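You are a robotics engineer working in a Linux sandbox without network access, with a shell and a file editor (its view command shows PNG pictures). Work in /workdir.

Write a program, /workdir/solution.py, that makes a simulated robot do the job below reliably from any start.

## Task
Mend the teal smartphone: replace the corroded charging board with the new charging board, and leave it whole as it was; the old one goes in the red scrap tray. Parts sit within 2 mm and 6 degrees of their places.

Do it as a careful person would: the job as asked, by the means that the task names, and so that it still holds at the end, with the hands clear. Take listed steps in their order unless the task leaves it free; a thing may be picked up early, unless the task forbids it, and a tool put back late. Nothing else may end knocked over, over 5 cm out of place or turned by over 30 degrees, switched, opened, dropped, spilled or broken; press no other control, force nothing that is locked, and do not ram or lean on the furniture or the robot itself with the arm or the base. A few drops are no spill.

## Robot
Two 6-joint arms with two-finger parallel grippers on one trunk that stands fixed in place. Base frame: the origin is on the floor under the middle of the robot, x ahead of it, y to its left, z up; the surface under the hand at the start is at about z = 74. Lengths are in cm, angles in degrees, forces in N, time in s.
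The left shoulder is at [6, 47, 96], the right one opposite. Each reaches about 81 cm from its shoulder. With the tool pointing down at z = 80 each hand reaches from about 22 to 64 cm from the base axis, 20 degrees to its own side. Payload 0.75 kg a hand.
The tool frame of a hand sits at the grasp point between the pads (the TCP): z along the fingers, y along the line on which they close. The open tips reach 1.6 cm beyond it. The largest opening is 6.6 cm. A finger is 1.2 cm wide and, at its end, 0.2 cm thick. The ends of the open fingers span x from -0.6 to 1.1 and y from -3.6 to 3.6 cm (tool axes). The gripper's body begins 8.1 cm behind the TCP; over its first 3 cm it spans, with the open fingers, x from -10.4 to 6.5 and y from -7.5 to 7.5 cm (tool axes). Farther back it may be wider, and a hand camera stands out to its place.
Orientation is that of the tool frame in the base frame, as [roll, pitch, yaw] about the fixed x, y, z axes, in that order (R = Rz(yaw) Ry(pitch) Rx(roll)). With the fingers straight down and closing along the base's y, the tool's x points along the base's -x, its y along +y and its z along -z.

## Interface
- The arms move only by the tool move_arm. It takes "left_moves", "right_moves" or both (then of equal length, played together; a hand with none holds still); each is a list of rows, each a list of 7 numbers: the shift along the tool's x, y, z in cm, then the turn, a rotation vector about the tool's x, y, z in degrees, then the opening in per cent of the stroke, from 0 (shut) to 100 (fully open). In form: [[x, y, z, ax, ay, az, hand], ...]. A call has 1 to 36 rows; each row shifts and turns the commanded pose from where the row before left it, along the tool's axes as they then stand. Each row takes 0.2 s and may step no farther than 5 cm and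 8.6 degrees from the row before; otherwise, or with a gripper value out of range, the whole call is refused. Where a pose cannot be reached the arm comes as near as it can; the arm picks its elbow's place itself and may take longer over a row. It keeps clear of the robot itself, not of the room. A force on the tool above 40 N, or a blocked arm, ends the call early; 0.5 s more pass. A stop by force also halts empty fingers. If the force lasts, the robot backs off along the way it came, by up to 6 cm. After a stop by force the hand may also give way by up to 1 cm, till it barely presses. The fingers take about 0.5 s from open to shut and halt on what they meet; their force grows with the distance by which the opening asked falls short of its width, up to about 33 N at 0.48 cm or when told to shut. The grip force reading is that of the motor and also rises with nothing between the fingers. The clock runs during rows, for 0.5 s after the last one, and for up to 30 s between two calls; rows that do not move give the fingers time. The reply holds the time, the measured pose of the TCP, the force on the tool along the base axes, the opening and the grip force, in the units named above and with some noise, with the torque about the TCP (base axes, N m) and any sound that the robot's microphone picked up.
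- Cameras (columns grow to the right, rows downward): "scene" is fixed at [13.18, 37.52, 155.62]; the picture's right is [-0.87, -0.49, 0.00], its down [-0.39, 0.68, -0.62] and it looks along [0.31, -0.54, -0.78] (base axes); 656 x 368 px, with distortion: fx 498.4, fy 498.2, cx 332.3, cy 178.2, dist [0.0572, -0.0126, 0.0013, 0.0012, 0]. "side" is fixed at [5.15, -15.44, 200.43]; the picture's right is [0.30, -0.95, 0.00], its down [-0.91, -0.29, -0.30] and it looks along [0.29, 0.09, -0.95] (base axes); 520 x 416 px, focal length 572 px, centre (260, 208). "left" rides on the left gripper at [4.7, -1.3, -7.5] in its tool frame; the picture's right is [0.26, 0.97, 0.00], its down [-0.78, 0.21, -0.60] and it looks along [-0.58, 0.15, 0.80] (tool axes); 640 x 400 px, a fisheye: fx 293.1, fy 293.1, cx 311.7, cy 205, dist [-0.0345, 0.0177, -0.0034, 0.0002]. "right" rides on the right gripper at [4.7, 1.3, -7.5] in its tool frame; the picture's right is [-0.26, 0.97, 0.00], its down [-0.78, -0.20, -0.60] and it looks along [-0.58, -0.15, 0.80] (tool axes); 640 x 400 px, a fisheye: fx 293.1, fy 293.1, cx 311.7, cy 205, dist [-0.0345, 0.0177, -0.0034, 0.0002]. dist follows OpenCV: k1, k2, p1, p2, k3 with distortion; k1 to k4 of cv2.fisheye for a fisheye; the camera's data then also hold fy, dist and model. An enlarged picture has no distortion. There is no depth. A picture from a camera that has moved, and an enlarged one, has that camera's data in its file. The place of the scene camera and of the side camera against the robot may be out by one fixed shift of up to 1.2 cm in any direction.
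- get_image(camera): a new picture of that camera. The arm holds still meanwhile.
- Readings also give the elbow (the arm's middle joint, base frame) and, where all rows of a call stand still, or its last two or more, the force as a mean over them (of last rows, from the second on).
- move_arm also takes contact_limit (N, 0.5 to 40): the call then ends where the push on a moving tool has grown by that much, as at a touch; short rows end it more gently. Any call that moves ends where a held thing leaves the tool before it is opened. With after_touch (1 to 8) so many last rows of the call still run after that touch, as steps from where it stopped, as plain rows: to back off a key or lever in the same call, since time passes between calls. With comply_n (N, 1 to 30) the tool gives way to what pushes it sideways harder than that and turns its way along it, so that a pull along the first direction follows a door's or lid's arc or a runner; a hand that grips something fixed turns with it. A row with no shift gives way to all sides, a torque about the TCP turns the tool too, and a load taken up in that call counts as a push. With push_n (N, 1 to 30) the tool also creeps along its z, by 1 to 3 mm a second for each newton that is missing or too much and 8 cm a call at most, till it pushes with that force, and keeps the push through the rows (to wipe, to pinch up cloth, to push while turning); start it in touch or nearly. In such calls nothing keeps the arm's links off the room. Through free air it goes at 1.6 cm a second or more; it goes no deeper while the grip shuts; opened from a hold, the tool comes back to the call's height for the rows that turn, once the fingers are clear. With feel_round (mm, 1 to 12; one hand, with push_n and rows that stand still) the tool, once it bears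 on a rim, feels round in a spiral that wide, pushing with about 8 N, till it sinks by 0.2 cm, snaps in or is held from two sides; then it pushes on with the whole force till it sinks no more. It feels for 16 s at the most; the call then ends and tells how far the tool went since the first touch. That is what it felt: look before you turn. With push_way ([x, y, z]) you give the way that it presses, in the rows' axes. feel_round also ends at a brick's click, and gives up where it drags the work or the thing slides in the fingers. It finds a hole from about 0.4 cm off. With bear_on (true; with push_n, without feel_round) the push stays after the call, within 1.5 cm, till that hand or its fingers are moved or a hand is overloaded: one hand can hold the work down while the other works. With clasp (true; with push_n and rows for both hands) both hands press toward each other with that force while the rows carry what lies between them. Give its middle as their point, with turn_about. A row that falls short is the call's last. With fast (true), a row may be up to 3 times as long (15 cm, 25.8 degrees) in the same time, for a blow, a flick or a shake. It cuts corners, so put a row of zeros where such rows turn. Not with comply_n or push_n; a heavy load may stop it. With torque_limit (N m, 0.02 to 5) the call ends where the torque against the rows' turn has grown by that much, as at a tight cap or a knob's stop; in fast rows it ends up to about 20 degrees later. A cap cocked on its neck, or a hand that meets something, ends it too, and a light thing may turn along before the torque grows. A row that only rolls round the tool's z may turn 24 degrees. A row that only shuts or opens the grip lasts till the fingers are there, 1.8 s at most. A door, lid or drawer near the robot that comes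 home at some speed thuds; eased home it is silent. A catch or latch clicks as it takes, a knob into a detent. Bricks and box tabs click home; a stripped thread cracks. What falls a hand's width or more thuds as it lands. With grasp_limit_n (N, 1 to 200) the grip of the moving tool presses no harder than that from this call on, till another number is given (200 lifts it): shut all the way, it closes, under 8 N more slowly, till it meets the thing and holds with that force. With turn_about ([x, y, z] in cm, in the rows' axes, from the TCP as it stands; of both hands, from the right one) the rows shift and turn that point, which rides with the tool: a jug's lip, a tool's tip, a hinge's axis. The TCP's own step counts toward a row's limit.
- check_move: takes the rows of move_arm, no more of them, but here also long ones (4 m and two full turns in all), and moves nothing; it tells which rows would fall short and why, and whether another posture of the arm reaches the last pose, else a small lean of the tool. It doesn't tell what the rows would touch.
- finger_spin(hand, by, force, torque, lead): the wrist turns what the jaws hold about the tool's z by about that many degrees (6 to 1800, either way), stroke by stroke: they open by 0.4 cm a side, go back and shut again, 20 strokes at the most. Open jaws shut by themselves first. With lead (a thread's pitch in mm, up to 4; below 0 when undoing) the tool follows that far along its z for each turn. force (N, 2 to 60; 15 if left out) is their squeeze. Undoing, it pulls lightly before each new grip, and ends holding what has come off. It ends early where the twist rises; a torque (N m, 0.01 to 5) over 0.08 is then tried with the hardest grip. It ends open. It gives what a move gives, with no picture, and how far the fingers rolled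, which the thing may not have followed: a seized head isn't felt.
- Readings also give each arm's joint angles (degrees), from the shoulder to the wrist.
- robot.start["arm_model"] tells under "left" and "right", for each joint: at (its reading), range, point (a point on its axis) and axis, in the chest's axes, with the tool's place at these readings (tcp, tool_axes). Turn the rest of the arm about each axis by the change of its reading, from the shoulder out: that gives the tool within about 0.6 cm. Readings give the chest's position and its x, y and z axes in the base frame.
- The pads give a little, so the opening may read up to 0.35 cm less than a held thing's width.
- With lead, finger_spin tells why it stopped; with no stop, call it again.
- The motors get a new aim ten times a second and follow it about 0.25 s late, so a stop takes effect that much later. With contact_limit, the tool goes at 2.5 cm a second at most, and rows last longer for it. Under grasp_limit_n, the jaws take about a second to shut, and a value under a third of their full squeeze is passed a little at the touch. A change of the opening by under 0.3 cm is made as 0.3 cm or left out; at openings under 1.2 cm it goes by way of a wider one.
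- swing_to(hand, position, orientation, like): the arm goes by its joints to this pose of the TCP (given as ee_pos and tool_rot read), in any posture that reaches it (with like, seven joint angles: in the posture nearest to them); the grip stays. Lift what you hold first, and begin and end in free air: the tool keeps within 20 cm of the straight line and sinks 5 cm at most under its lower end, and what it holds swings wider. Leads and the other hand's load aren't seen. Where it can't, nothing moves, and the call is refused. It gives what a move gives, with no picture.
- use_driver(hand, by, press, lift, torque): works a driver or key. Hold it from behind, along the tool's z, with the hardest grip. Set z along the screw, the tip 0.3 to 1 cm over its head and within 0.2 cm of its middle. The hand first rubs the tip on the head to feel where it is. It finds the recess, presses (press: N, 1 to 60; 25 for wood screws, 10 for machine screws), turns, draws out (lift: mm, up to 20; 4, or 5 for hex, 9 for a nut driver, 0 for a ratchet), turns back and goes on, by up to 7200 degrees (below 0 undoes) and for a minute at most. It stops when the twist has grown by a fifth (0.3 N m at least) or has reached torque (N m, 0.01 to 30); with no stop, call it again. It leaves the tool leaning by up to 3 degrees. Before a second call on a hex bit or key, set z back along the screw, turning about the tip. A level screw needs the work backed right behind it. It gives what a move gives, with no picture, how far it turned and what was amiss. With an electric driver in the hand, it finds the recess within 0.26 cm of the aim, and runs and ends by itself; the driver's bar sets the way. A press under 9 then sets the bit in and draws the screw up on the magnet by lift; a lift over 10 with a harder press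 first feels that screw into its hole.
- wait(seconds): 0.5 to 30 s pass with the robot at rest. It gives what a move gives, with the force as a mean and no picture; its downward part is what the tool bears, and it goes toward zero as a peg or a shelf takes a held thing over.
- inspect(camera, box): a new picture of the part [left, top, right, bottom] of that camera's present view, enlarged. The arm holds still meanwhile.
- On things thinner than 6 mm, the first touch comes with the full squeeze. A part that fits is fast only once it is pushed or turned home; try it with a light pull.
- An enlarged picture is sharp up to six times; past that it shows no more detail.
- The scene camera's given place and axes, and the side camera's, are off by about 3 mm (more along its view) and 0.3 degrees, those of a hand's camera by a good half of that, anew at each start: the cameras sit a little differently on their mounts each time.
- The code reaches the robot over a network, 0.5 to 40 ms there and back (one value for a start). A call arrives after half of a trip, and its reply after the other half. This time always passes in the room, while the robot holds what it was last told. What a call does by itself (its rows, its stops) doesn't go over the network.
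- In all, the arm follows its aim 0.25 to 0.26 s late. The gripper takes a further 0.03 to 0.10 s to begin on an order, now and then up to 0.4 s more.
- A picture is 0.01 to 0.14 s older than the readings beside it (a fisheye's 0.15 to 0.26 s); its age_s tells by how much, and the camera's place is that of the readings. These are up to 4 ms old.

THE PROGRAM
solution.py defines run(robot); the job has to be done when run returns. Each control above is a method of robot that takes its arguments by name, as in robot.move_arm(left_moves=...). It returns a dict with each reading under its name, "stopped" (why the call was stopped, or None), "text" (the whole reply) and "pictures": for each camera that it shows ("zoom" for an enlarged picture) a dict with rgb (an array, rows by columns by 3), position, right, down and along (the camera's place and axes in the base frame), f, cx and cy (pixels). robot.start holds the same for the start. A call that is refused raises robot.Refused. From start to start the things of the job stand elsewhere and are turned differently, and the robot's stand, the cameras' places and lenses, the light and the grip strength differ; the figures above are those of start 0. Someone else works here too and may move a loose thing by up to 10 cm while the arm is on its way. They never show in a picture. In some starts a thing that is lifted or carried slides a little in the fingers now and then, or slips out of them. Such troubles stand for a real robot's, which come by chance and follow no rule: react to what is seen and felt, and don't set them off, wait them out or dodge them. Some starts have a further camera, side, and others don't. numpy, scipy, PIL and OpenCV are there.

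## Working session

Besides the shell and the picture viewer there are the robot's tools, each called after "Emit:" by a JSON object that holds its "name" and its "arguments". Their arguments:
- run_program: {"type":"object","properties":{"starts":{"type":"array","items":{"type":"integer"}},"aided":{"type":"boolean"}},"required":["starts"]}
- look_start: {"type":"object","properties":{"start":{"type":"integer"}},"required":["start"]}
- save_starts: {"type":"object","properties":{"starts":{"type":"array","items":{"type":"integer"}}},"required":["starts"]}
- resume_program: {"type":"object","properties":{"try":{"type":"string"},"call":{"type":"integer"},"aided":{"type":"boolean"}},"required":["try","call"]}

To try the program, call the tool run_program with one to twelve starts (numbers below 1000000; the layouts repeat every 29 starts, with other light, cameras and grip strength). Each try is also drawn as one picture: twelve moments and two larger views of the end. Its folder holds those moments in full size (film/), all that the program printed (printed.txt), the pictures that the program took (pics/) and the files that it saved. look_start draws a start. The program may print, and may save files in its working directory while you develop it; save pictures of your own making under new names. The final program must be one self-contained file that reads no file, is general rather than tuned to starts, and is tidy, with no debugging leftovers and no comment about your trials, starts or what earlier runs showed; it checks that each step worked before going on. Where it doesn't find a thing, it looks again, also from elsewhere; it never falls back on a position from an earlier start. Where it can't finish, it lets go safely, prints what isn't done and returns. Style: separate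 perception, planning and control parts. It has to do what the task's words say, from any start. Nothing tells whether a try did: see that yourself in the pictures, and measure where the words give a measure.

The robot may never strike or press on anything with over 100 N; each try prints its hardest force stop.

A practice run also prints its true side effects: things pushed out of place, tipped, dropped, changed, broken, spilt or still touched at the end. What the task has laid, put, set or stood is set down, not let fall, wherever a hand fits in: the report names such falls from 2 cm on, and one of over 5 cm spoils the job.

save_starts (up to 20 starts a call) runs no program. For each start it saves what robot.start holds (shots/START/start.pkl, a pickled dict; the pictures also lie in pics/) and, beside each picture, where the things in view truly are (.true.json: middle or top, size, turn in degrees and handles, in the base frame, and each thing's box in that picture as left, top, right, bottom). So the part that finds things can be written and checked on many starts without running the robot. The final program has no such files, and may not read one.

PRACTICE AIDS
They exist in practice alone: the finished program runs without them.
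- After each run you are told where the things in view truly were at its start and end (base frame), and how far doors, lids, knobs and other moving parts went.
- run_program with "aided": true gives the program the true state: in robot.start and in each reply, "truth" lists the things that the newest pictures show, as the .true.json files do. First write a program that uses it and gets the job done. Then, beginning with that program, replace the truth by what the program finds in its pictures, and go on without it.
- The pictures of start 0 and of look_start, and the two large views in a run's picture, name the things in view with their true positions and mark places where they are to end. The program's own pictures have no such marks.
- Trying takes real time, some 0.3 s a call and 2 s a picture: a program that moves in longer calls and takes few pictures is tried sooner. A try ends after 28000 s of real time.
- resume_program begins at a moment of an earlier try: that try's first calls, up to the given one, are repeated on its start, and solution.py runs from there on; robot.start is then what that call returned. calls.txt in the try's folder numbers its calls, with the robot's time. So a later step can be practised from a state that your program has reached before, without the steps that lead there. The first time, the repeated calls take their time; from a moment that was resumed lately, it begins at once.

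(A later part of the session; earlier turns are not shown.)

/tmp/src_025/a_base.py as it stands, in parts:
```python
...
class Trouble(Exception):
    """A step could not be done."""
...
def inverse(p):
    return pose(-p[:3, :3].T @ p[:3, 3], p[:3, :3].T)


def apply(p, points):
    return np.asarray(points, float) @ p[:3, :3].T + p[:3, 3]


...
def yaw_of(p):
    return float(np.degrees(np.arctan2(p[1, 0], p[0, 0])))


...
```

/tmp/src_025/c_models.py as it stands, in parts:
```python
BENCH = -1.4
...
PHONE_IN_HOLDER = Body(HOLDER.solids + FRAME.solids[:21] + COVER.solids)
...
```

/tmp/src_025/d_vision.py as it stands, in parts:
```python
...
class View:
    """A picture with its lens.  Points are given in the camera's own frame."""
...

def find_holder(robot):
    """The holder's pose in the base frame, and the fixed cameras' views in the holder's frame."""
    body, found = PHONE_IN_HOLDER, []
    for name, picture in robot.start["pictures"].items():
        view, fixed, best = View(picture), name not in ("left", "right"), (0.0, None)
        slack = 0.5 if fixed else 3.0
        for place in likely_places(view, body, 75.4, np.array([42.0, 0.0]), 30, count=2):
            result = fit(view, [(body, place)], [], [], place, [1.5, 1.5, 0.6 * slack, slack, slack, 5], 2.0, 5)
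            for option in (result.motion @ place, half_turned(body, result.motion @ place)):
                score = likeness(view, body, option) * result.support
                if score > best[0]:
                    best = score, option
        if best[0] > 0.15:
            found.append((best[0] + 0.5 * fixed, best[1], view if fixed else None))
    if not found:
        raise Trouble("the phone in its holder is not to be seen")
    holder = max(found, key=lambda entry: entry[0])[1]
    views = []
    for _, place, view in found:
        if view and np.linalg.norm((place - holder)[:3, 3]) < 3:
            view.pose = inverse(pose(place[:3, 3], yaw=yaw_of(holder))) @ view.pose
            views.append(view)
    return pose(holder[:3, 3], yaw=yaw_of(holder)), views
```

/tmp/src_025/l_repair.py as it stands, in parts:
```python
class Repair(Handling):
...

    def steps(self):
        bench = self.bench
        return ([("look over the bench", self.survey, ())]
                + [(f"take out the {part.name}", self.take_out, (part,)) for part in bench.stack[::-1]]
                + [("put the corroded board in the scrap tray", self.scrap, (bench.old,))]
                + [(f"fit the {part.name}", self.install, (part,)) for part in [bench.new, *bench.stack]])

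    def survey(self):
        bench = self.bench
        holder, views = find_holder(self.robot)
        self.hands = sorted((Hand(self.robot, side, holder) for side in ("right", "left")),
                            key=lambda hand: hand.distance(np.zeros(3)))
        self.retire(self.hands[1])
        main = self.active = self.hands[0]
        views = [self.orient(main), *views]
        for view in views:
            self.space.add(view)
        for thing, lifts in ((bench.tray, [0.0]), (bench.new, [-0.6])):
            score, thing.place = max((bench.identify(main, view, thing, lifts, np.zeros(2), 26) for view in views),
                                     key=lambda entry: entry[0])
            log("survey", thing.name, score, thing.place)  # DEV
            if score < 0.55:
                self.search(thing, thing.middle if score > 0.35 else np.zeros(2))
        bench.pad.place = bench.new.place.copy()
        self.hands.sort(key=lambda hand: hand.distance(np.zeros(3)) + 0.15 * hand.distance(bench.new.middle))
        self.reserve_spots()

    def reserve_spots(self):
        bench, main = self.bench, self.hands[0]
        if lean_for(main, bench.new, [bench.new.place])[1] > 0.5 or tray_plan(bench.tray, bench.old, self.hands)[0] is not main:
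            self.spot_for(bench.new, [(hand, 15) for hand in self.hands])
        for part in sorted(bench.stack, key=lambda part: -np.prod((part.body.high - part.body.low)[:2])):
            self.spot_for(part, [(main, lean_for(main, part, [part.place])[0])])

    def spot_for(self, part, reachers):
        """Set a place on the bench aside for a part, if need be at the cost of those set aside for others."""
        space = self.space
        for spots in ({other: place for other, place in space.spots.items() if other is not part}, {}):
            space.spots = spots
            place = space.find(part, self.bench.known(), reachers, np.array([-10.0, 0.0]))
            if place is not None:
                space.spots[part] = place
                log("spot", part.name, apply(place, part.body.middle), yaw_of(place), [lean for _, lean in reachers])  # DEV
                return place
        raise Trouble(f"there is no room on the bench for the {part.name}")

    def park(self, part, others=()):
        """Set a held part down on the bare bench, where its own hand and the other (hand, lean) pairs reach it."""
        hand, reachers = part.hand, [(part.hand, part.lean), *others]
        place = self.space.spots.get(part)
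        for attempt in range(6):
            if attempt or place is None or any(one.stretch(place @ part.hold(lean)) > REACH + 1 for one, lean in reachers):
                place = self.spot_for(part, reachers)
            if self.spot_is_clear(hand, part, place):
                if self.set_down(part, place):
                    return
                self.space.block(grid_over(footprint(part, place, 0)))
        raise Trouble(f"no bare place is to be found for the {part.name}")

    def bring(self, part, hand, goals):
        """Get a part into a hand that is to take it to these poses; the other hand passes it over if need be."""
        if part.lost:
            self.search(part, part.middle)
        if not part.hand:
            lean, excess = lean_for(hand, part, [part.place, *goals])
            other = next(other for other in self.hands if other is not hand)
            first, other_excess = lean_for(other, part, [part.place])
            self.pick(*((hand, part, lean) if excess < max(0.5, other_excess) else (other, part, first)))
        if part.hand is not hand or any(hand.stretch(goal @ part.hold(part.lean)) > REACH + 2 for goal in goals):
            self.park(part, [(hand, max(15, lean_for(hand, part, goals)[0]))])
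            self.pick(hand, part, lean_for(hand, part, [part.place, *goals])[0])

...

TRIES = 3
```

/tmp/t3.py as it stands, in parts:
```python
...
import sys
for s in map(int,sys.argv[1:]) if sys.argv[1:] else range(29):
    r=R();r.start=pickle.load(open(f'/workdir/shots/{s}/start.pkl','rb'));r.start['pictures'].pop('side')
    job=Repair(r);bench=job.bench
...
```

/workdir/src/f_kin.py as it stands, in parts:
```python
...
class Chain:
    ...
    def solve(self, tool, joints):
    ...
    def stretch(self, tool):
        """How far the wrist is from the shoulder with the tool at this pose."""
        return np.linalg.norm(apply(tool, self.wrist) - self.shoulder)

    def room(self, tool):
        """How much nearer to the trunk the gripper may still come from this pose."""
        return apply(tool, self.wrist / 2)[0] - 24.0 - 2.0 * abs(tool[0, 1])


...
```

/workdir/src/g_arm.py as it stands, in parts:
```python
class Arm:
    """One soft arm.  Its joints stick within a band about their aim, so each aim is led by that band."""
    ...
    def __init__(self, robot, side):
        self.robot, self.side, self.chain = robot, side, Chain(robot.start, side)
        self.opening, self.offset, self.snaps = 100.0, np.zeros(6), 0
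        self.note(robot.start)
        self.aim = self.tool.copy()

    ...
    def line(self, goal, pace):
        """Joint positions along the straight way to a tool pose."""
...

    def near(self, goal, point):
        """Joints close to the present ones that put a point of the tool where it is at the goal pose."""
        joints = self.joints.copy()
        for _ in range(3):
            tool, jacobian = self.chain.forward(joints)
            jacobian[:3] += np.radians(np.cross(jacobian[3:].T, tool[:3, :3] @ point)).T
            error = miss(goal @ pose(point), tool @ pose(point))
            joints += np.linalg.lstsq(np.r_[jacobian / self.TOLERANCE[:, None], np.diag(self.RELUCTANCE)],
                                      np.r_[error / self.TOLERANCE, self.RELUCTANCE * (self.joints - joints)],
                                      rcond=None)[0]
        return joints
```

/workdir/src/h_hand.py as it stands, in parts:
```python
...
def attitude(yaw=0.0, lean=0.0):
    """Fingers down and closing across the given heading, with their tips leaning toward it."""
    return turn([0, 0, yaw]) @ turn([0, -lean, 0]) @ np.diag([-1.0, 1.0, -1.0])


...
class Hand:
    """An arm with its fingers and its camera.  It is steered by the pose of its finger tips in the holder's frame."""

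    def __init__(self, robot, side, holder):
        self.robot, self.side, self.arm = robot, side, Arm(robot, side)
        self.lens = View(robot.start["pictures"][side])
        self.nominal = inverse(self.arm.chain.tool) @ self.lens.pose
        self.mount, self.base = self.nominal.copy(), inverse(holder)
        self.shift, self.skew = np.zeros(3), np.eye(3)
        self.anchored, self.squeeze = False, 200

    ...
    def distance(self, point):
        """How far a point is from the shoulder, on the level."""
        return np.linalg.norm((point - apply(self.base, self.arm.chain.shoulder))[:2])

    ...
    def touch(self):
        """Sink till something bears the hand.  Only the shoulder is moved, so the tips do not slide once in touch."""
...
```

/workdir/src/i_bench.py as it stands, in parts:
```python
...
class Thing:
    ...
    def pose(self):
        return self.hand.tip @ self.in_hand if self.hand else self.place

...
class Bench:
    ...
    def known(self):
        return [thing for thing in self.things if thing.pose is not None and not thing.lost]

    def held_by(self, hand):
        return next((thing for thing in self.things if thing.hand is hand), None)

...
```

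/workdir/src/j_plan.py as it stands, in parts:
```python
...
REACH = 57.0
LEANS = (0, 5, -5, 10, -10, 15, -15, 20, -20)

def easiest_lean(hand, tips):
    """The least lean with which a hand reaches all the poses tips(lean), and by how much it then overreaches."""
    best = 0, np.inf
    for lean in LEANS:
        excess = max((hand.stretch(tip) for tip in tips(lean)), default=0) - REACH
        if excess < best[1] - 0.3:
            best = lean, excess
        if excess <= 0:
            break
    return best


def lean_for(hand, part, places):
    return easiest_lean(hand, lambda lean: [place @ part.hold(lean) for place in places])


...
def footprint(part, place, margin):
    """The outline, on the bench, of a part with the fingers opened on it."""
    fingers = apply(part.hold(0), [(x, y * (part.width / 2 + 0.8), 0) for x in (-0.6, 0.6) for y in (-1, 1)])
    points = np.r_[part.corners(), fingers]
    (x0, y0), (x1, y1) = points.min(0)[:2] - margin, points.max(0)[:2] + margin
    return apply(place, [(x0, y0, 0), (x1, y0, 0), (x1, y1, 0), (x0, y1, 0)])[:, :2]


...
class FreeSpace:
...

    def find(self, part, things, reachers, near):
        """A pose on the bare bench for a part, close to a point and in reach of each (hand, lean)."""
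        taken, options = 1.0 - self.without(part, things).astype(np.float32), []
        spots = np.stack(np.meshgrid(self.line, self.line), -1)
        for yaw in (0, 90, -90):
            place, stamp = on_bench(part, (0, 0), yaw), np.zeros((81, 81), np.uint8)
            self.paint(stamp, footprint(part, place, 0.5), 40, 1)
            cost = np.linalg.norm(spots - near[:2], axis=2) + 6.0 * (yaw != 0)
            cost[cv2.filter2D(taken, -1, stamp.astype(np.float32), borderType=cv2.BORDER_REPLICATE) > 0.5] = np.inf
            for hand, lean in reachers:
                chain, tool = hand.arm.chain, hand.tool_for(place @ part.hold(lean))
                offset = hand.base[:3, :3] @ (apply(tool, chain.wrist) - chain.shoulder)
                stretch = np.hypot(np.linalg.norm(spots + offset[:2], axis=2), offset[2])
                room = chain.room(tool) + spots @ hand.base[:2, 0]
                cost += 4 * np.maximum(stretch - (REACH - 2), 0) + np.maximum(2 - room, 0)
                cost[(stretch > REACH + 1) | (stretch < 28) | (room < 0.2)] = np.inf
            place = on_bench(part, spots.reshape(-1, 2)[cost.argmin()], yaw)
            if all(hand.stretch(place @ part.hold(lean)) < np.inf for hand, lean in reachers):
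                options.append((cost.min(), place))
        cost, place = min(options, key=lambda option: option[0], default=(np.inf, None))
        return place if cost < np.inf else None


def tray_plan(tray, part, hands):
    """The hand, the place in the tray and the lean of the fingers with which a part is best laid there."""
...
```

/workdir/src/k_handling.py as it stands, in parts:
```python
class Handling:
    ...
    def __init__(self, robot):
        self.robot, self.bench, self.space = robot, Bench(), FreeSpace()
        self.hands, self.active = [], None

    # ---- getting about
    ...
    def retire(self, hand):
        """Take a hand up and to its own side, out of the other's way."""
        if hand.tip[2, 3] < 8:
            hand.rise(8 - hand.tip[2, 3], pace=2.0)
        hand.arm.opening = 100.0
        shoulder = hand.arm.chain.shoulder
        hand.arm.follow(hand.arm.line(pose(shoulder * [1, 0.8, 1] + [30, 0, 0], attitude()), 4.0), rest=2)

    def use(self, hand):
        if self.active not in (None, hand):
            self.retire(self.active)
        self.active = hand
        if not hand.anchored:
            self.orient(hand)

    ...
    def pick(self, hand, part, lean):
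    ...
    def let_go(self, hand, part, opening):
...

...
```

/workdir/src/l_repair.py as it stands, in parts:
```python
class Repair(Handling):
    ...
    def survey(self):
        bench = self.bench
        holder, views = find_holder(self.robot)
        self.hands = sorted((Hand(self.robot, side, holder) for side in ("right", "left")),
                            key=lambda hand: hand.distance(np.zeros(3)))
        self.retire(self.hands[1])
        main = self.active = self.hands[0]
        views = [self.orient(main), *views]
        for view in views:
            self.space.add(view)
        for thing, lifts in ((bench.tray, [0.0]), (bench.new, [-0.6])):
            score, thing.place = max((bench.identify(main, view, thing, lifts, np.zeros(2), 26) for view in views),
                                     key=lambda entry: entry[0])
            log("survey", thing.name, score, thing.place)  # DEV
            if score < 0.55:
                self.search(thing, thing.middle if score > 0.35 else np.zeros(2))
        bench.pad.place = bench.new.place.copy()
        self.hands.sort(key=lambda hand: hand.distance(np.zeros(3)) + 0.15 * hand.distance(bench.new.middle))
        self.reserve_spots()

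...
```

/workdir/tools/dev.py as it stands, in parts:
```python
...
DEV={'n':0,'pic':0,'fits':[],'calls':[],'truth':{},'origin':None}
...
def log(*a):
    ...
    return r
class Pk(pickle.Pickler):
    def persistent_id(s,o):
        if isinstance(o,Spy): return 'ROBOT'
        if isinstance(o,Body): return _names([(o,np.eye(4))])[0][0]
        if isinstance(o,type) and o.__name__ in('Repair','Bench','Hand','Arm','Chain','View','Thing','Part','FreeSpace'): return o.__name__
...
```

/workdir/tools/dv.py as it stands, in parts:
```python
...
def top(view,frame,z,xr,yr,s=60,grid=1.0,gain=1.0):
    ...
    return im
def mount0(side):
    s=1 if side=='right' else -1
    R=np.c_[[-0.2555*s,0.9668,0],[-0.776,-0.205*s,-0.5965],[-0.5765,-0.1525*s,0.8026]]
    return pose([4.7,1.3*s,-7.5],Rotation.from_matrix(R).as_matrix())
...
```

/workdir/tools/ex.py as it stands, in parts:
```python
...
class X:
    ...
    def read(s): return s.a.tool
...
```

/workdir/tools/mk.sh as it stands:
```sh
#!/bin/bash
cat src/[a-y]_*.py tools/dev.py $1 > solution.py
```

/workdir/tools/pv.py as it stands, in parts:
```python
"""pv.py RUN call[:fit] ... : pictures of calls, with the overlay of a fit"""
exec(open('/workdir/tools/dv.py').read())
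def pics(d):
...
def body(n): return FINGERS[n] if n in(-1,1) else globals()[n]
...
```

View /workdir/view/a.png

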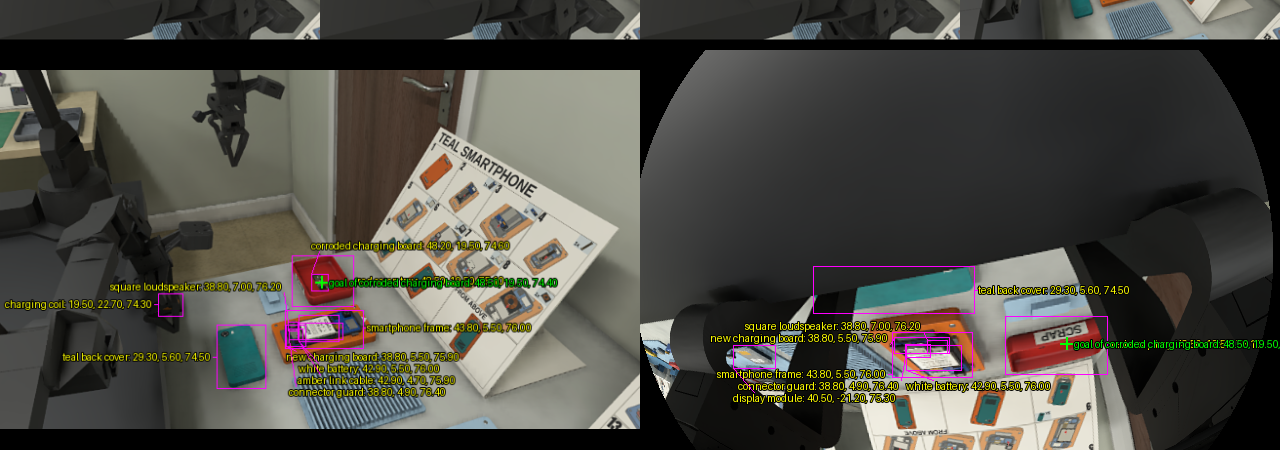

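```bash
cd /workdir; cat > tools/sub.py <<'E'
def sub(f,a,b):
    s=open('/workdir/src/'+f).read(); assert s.count(a)==1,(f,s.count(a),a); open('/workdir/src/'+f,'w').write(s.replace(a,b))
def between(f,a,b,new):
    s=open('/workdir/src/'+f).read(); i=s.index(a); j=s.index(b,i+1) if b else len(s); open('/workdir/src/'+f,'w').write(s[:i]+new+s[j:])
E
python3 - <<'E'
exec(open('tools/sub.py').read())
sub('f_kin.py',"- 24.0 - 2.0 * abs(tool[0, 1])","- 23.6 - min(1.7, 3.4 * abs(tool[0, 1]))")
sub('j_plan.py',"LEANS = (0, 5, -5, 10, -10, 15, -15, 20, -20)","LEANS = (0, 5, -5, 10, -10, 15, -15, 20, -20, 25, -25, 30, -30)")
sub('j_plan.py','''        if excess < best[1] - 0.3:
            best = lean, excess
        if excess <= 0:
            break
''','''        if excess < best[1] - (0.3 if abs(lean) <= 20 else 1.5):
            best = lean, excess
        if best[1] <= 0.3:
            break
''')
sub('j_plan.py',"def find(self, part, things, reachers, near):","def find(self, part, things, reachers, near, margin):")
sub('j_plan.py',"footprint(part, place, 0.5), 40, 1)","footprint(part, place, margin), 40, 1)")
sub('j_plan.py',"+ 6.0 * (yaw != 0)","+ abs(yaw + part.yaw) / 15")
between('l_repair.py',"    def steps(self):","    def survey",'''    def steps(self):
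        bench = self.bench
        return ([("look over the bench", self.survey, ())]
                + [(f"take out the {part.name}", self.take_out, (part,)) for part in bench.stack[::-1]]
                + [("put the corroded board in the scrap tray", self.scrap, (bench.old,))]
                + [(f"fit the {part.name}", self.install, (part,)) for part in [bench.new, *bench.stack]])

''')
between('l_repair.py',"    def reserve_spots(self):","    def park",'''    def reserve_spots(self):
        bench, main = self.bench, self.hands[0]
        if lean_for(main, bench.new, [bench.new.place])[1] > 0.5 or tray_plan(bench.tray, bench.old, self.hands)[0] is not main:
            self.reserve(bench.new, [(hand, 15) for hand in self.hands])
        for part in sorted(bench.stack, key=lambda part: -np.prod((part.body.high - part.body.low)[:2])):
            self.reserve(part, [(main, lean_for(main, part, [part.place])[0])])

    def reserve(self, part, reachers):
        """Set a place on the bench aside for a part, if there is one that the (hand, lean) pairs reach."""
        self.space.spots.pop(part, None)
        for margin in (0.5, 0.1):
            place = self.space.find(part, self.bench.known(), reachers, np.array([-10.0, 0.0]), margin)
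            if place is not None:
                self.space.spots[part] = place
                log("spot", part.name, apply(place, part.body.middle), yaw_of(place), [lean for _, lean in reachers])  # DEV
                return place
        return None

    def spot_for(self, part, reachers):
        """A place on the bench for a part, if need be at the cost of those set aside for others."""
        if self.reserve(part, reachers) is None:
            self.space.spots.clear()
            if self.reserve(part, reachers) is None:
                raise Trouble(f"there is no room on the bench for the {part.name}")
        return self.space.spots[part]

''')
sub('l_repair.py','''            self.pick(*((hand, part, lean) if excess < max(0.5, other_excess) else (other, part, first)))
''','''            if min(excess, other_excess) > 4:
                raise Trouble(f"the {part.name} lies out of reach")
            self.pick(*((hand, part, lean) if excess <= max(0.5, other_excess) else (other, part, first)))
''')
sub('l_repair.py','''

TRIES = 3''','''
    def finish(self):
        """Set down what is still held, and take the hands clear."""
        hand = self.active
        if hand is None:
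            return
        for action in (self.recover, self.unload, lambda: self.retire(hand)):
            try:
                action()
            except (Trouble, self.robot.Refused) as trouble:
                print(f"While letting go: {trouble}.")

    def unload(self):
        hand = self.active
        part = self.bench.held_by(hand)
        if part:
            try:
                self.park(part)
            except Trouble:
                if part.hand:
                    hand.touch()
                    self.let_go(hand, part, part.width + part.play)


TRIES = 3''')
E
python3 - <<'E'
s=open('/workdir/tools/dev.py').read()
s=s.replace("class Pk(pickle.Pickler):","""_follow=Arm.follow
def follow(self,path,rest=0,learn=0.5,**o):
    q,off=self.joints.copy(),self.offset.copy();_follow(self,path,rest,learn,**o)
    DEV.setdefault('moves',[]).append(dict(n=DEV['n'],side=self.side,q=q,path=np.array(path),got=self.joints.copy(),off=off,aim=self.chain.solve(self.aim,self.joints),rest=rest,learn=learn,F=self.force,z=self.tool[2,3],hr=np.linalg.norm((apply(self.tool,self.chain.wrist)-self.chain.shoulder)[:2])))
Arm.follow=follow
class Pk(pickle.Pickler):""")
open('/workdir/tools/dev.py','w').write(s)
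E
tools/mk.sh; python3 /tmp/t3.py 2>&1 | cut -c1-260
```

```text
0 [48. -5.] r [0.61, 0.57] leans [20, 10, 5, 0, 10, 10] new [20.   3.7] tray r 0 47.5 0  board [-16 10]0 cover [-19 -19]90 ttery [-21  9]0 coil [-18 -28]-90 cable [-10 -25]-90 guard [-23  0]90 eaker [-22 -7]0
1 [44.  6.] l [0.74, 0.66] leans [10, 0, 0, 0, 0, 0] new [  0.  -12.4] tray l 0 51.7 0  cover [-14  0]90 ttery [-12 10]0 coil [-14 -9]90 cable [-14 16]0 guard [-17  9]90 eaker [-10 20]0
2 [44.  1.] l [0.27, 0.45] leans [30, 10, 0, 0, 10, 10] new [ 0.  -9.2] tray l 0 54.6 0  cover [-15  0]-90 ttery [-12 10]0 coil [-12 18]0 cable [-16 -9]0 guard [-17  9]90 eaker [-17 13]0
3 [49. -9.] r [0.71, 0.62] leans [10, 0, 0, 0, 0, 0] new [20.  -0.2] tray l 20 56.5 -30  board [-14  8]0 cover [-17  0]0 ttery [-13 -8]0 coil [-18  8]0 cable [-21 -6]0 guard [-11  7]90 eaker [-18 -10]0
4 [43. -4.] r [0.52, 0.46] leans [5, 0, 0, 0, 0, 0] new [20.   1.4] tray r 0 55.7 0  board [-14 -2]-90 cover [-15 -10]90 ttery [-12 -20]0 coil [-11 -28]0 cable [ 14 -18]-90 guard [-19 -1]90 eaker [-17 -19]0
5 [49. -4.] r [0.73, 0.25] leans [30, 15, 10, 0, 15, 15] new [30.   3.3] tray l 10 56.6 0  board [-12  4]0 cover [-17 -4]0 ttery [-13 -12]0 coil [-16  4]0 cable [-21 -10]0 guard [-18 -14]90 eaker [-20  2]0
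6 [49.  5.] l [0.66, 0.66] leans [30, 10, 0, 0, 10, 10] new [ 0.  -8.3] tray l 0 56.8 0  cover [-17  0]0 ttery [-13  8]0 coil [-16 -8]0 cable [-21  6]0 guard [-20 -6]90 eaker [-18 10]0
7 [44. -4.] r [0.64, 0.62] leans [10, 5, 0, 0, 5, 0] new [30.   1.2] tray l 0 56.8 -30  board [-12  2]0 cover [-17 11]90 ttery [-14 -6]0 coil [ 14 -18]0 cable [-14 -10]0 guard [-15  0]90 eaker [-18  0]0
8 [ 49. -15.] r [0.77, 0.7] leans [0, 0, 0, 0, 0, 0] new [0.  0.1] tray r 30 56.0 30  cover [-17  0]0 ttery [-13 -8]0 coil [-12  8]0 cable [-20  6]0 guard [-18 -6]90 eaker [-16 10]0
9 [48. -5.] r [0.5, 0.56] leans [20, 10, 5, 0, 10, 10] new [20.   3.5] tray l 10 57.0 0  board [-12  4]0 cover [-18 -4]0 ttery [-17  4]0 coil [-12 -12]0 cable [-20 -10]0 guard [-22  3]90 eaker [-22  7]0
10 [49. -4.] r [0.3, 0.52] leans [20, 15, 10, 0, 15, 15] new [20.   4.4] tray l 10 56.9 -90  board [-12  4]0 cover [-17 -4]0 ttery [-17  4]0 coil [-12 -12]0 cable [-20 -10]0 guard [-22  3]90 eaker [-22  7]0
11 [49. -4.] r [0.72, 0.63] leans [20, 15, 5, 0, 15, 10] new [20.   3.8] tray l 10 56.3 -60  board [-21  1]0 cover [-19 12]0 guard [-22 -5]90 eaker [-24  0]0
12 [49.  5.] l [0.63, 0.66] leans [30, 10, 0, 0, 10, 10] new [ 0.  -8.3] tray l 0 56.3 0  cover [-17  0]0 ttery [-14 -7]0 coil [-22  8]0 cable [-14  6]0 guard [-20 -6]0 eaker [-10 10]0
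13 [44.  1.] l [0.7, 0.62] leans [30, 10, 0, 5, 10, 10] new [ 0.  -8.9] tray l 0 45.0 -30  cover [-15 -7]-90 ttery [ 1 11]0 coil [ 7 11]0 cable [-10 20]0 guard [ 0 17]90 eaker [-18 18]0
14 [44.  6.] l [0.7, 0.41] leans [10, 0, 0, 0, 0, 0] new [  0.  -12.5] tray l 0 52.0 0  cover [-15  0]90 ttery [-12 10]0 coil [-18 -10]0 cable [-14 16]0 guard [-17  9]90 eaker [-14 -9]0
15 [50. -8.] r [0.66, 0.46] leans [15, 5, 0, 0, 5, 5] new [30.  -0.5] tray r 10 56.3 0  cover [-17 -1]0 ttery [-13 -9]0 coil [-19 -9]0 cable [-14 -15]0 guard [-22  6]90 eaker [-22 -7]0
16 [48. -5.] r [0.48, 0.62] leans [20, 10, 5, 0, 10, 10] new [20.   3.7] tray l 10 57.0 0  board [-12  7]0 cover [-18 11]90 coil [-23  0]0 guard [-22 -6]90 eaker [-23  6]0
17 [44.  0.] l [0.31, 0.61] leans [30, 15, 0, 5, 15, 15] new [ 0.  -8.3] tray l 0 55.3 0  cover [-15  0]-90 ttery [-12 10]0 coil [-17 -9]-90 cable [-18 11]90 guard [-12 15]0 eaker [-17 17]-90
18 [44.  1.] l [0.74, 0.64] leans [30, 10, 0, 0, 10, 10] new [ 0.  -9.3] tray l 0 56.5 0  cover [-15  0]-90 ttery [-13 10]0 coil [-12 18]0 cable [-16 -9]0 guard [-18  9]90 eaker [-17 13]0
19 [49. -9.] r [0.57, 0.55] leans [10, 0, 0, 0, 5, 0] new [30.  -1.3] tray l 10 56.8 -90  board [-13  3]-90 cover [-17 -2]0 ttery [-12 -10]0 coil [-22  6]0 cable [-20 -9]0 guard [-12  7]90 eaker [-16  6]90
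20 [ 54. -15.] r [0.58, 0.63] leans [10, 5, 0, 0, 5, 0] new [15.  -0.4] tray r 30 58.3 60  cover [-17  0]0 ttery [-13 -8]0 coil [-12  8]0 cable [-20  6]0 guard [-18 -6]90 eaker [-16 10]0
21 [48. -4.] r [0.72, 0.65] leans [20, 10, 5, 0, 10, 10] new [20.   3.4] tray l 10 56.6 0  board [-12  4]0 cover [-17 -4]0 ttery [-17  4]0 coil [-12 -12]0 cable [-19 -10]0 guard [-22  3]90 eaker [-22  7]0
22 [49. -9.] r [0.61, 0.52] leans [10, 0, 0, 0, 0, 0] new [20.   0.1] tray l 10 57.2 -60  board [-14  8]0 cover [-20  0]90 ttery [-18 10]0 coil [-17 -10]0 cable [-11 10]-90 guard [-12  2]90 eaker [-23  9]0
23 [44. -4.] r [0.79, 0.62] leans [10, 5, 0, 0, 5, 0] new [30.  1.] tray l 0 56.3 -30  board [-12  2]0 cover [-17 12]90 ttery [-14 -5]0 cable [-18  0]-90 guard [-11 -11]90 eaker [-15  0]0
24 [44.  1.] l [0.54, 0.26] leans [30, 15, 0, 5, 15, 10] new [ 0.  -8.7] tray l 0 54.9 0  cover [-14  0]-90 ttery [-12 10]0 coil [-16 -9]-90 cable [-12 19]0 guard [-12 15]0 eaker [-17  9]0
25 [49. -5.] r [0.6, 0.57] leans [20, 10, 5, 0, 10, 10] new [20.   3.4] tray l 10 56.9 -30  board [-16  3]0 cover [-20 13]90 ttery [-18 -4]0 coil [-21  2]90 cable [-19 -10]0 guard [-11 -6]90 eaker [-12  2]0
26 [44. -4.] r [0.66, 0.56] leans [10, 0, 0, 0, 0, 0] new [20.   1.8] tray l 10 55.9 0  board [-12  2]0 cover [-15 -8]90 ttery [-17  2]0 coil [-18  9]0 cable [-14 10]-90 guard [-11 -17]90 eaker [-14 -17]0
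27 [49. -4.] r [0.67, 0.62] leans [30, 15, 10, 0, 15, 15] new [20.   4.4] tray l 10 56.9 -30  board [-12  4]0 cover [-17 -4]0 ttery [-17  4]0 coil [-12 -12]0 cable [-19 -10]0 guard [-22  3]90 eaker [-22  7]0
28 [44. -5.] r [0.68, 0.63] leans [5, 0, 0, 0, 0, 0] new [20.   1.6] tray l 10 56.7 -60  board [-12  2]0 cover [-14 -12]90 ttery [-16  9]0 coil [-16  0]0 cable [-14 -20]0 guard [-10 -24]90 eaker [-11  8]0
```

```bash
cd /workdir; python3 - <<'E'
exec(open('tools/sub.py').read())
sub('j_plan.py','''        if excess < best[1] - (0.3 if abs(lean) <= 20 else 1.5):
            best = lean, excess
        if best[1] <= 0.3:
            break
''','''        if best[1] <= (0.3 if abs(lean) <= 20 else 2.0):
            break
        excess = max((hand.stretch(tip) for tip in tips(lean)), default=0) - REACH
        if excess < best[1] - 0.3:
            best = lean, excess
''')
sub('j_plan.py','''    for lean in LEANS:
        excess = max((hand.stretch(tip) for tip in tips(lean)), default=0) - REACH
''','''    for lean in LEANS:
''')
E
tools/mk.sh; cat > /tmp/t4.py <<'E'
src=open('/tmp/t3.py').read()
src=src.replace("for s in map","IM=[]\nfor s in map")+"""
    v=views[0];im=top(v,inverse(v.pose),BENCH,(-36,20),(-30,30),s=8,grid=10,gain=1.3)
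    xs=np.arange(-36,20,1/8);ys=np.arange(30,-30,-1/8);B=job.space.bare
    m=B[np.clip(np.rint(ys/0.25+len(B)//2).astype(int),0,len(B)-1)][:,np.clip(np.rint(xs/0.25+len(B)//2).astype(int),0,len(B)-1)]
    im[m]=im[m]*0.7+np.array([0,70,0])
    for p,pl in job.space.spots.items(): cv2.polylines(im,[np.rint((footprint(p,pl,0)-[-36,30])*[8,-8]).astype(np.int32)],True,(0,0,255))
    cv2.putText(im,str(s),(30,40),0,1,(0,255,255),2);IM.append(im)
cv2.imwrite('/workdir/view/a.png',np.concatenate([np.concatenate(IM[i:i+4],1) for i in range(0,len(IM),4)],0))
"""
exec(open('/workdir/tools/dv.py').read().split('def mount0')[0])
exec(src)
E
python3 /tmp/t4.py 11 16 23 0 13 7 25 2 | cut -c1-100
```

```text
11 [49. -4.] r [0.72, 0.63] leans [20, 15, 5, 0, 15, 10] new [25.  3.] tray l 10 56.3 -60  board [-2
16 [48. -5.] r [0.48, 0.62] leans [20, 10, 5, 0, 10, 10] new [20.   3.7] tray l 10 57.0 0  board [-1
23 [44. -4.] r [0.79, 0.62] leans [10, 5, 0, 0, 5, 0] new [25.   1.6] tray l 0 56.3 -30  board [-12 
0 [48. -5.] r [0.61, 0.57] leans [20, 10, 5, 0, 10, 10] new [20.   3.7] tray r 0 47.5 0  board [-16 
13 [44.  1.] l [0.7, 0.62] leans [20, 10, 0, 5, 10, 10] new [ 0.  -8.9] tray l 0 45.0 -30  cover [-1
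7 [44. -4.] r [0.64, 0.62] leans [10, 5, 0, 0, 5, 0] new [25.   1.8] tray l 0 56.8 -30  board [-12  
25 [49. -5.] r [0.6, 0.57] leans [20, 10, 5, 0, 10, 10] new [20.   3.4] tray l 10 56.9 -30  board [-
2 [44.  1.] l [0.27, 0.45] leans [20, 10, 0, 0, 10, 10] new [ 0.  -9.2] tray l 0 54.6 0  cover [-15 
```

View /workdir/view/a.png

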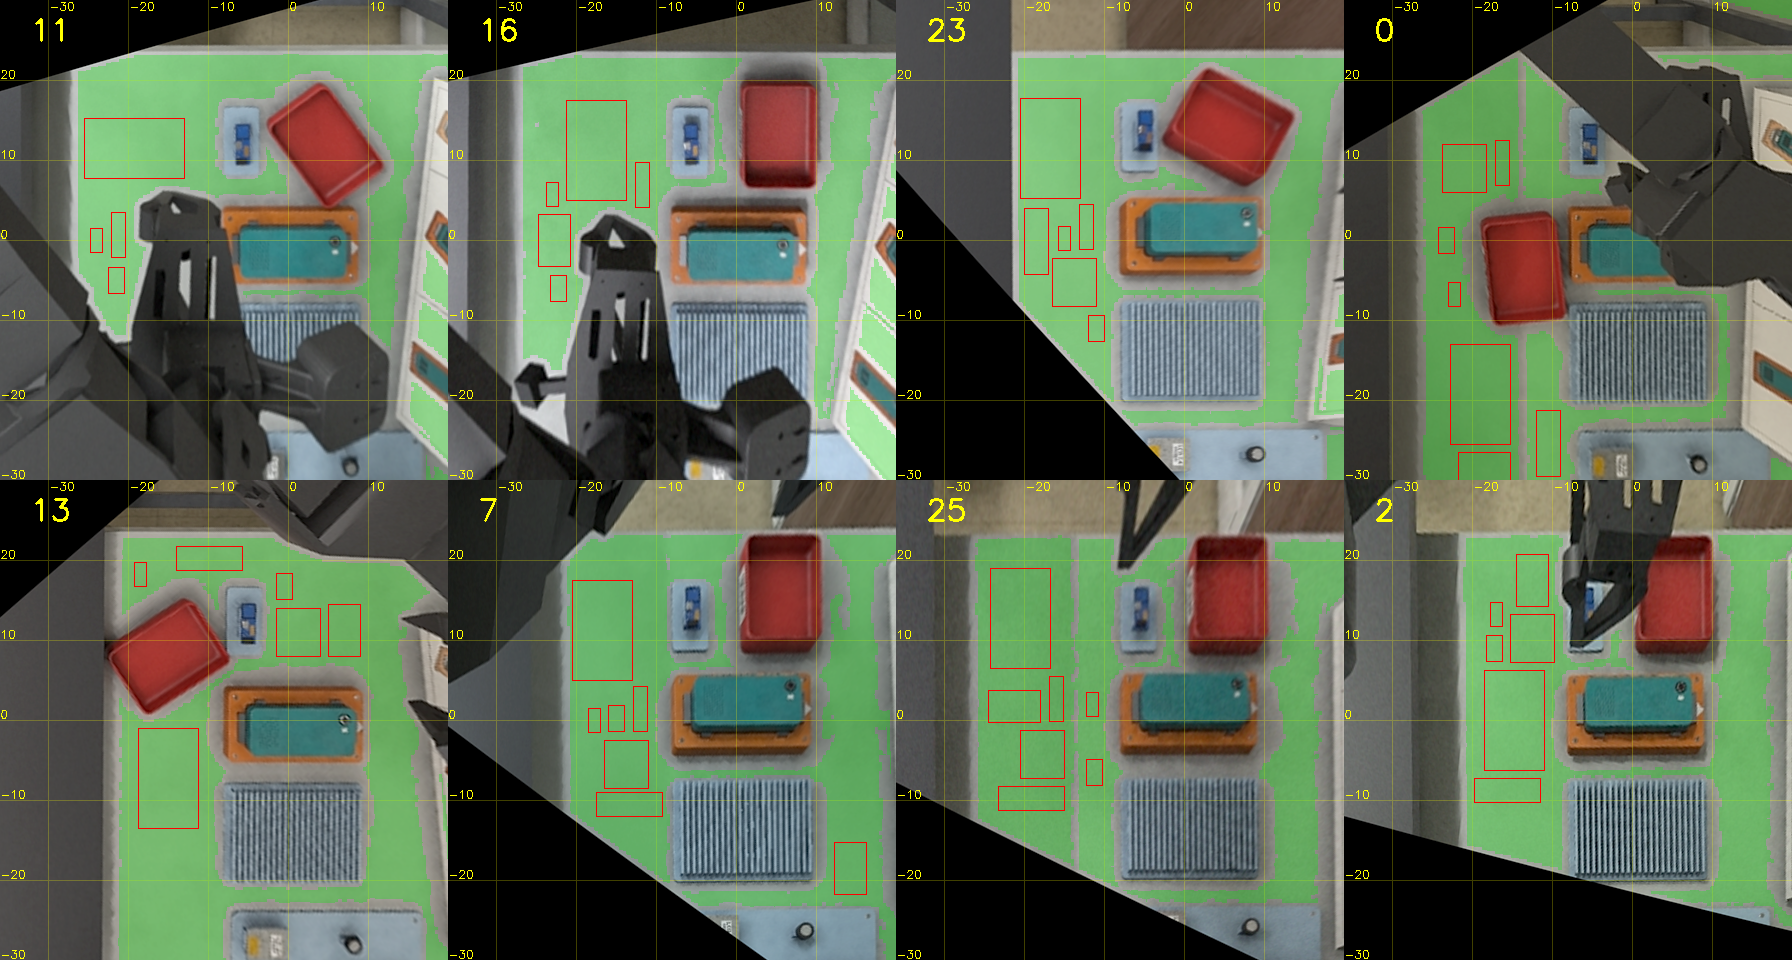

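```bash
cd /workdir; python3 - <<'E'
exec(open('tools/sub.py').read())
sub('d_vision.py','''def find_holder(robot):
    """The holder's pose in the base frame, and the fixed cameras' views in the holder's frame."""
    body, found = PHONE_IN_HOLDER, []
    for name, picture in robot.start["pictures"].items():
''','''def find_holder(pictures):
    """The holder's pose in the base frame, and the fixed cameras' views in the holder's frame."""
    body, found = PHONE_IN_HOLDER, []
    for name, picture in pictures.items():
''')
sub('g_arm.py','''    def near(self, goal, point):''','''    def stand_aside(self):
        """Go to a pose high on the arm's own side, out of the way of the other arm and of the cameras."""
        self.opening = 100.0
        self.follow(self.line(pose(self.chain.shoulder * [1, 0.8, 1] + [30, 0, 0], attitude()), 4.0), rest=2)

    def near(self, goal, point):''')
between('k_handling.py','''        hand.arm.opening = 100.0
        shoulder =''','''    def use(''','''        hand.arm.stand_aside()

''')
sub('h_hand.py','''    def __init__(self, robot, side, holder):
        self.robot, self.side, self.arm = robot, side, Arm(robot, side)
        self.lens = View(robot.start["pictures"][side])
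''','''    def __init__(self, arm, holder):
        self.robot, self.side, self.arm = arm.robot, arm.side, arm
        self.lens = View(arm.robot.start["pictures"][arm.side])
''')
sub('l_repair.py','''        holder, views = find_holder(self.robot)
        self.hands = sorted((Hand(self.robot, side, holder) for side in ("right", "left")),
                            key=lambda hand: hand.distance(np.zeros(3)))
        self.retire(self.hands[1])
''','''        for arm in self.arms:
            arm.stand_aside()
        holder, views = find_holder({name: self.robot.get_image(camera=name)["pictures"][name]
                                     for name in self.robot.start["pictures"]})
        self.hands = sorted((Hand(arm, holder) for arm in self.arms), key=lambda hand: hand.distance(np.zeros(3)))
''')
sub('k_handling.py','''        self.hands, self.active = [], None
''','''        self.arms, self.hands, self.active = [Arm(robot, side) for side in ("right", "left")], [], None
''')
E
sed -i 's/holder,views=find_holder(r)/holder,views=find_holder(r.start["pictures"])/; s/right,left=(Hand(r,side,holder) for side in(.right.,.left.))/right,left=(Hand(a,holder) for a in job.arms)/' /tmp/t3.py
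tools/mk.sh; python3 /tmp/t3.py 3 | cut -c1-200; echo '{}' > dev.json
```

```text
3 [49. -9.] r [0.71, 0.62] leans [10, 0, 0, 0, 0, 0] new [20.  -0.2] tray l 20 56.5 -30  board [-14  8]0 cover [-17  0]0 ttery [-13 -8]0 coil [-18  8]0 cable [-21 -6]0 guard [-11  7]90 eaker [-18 -10]
```

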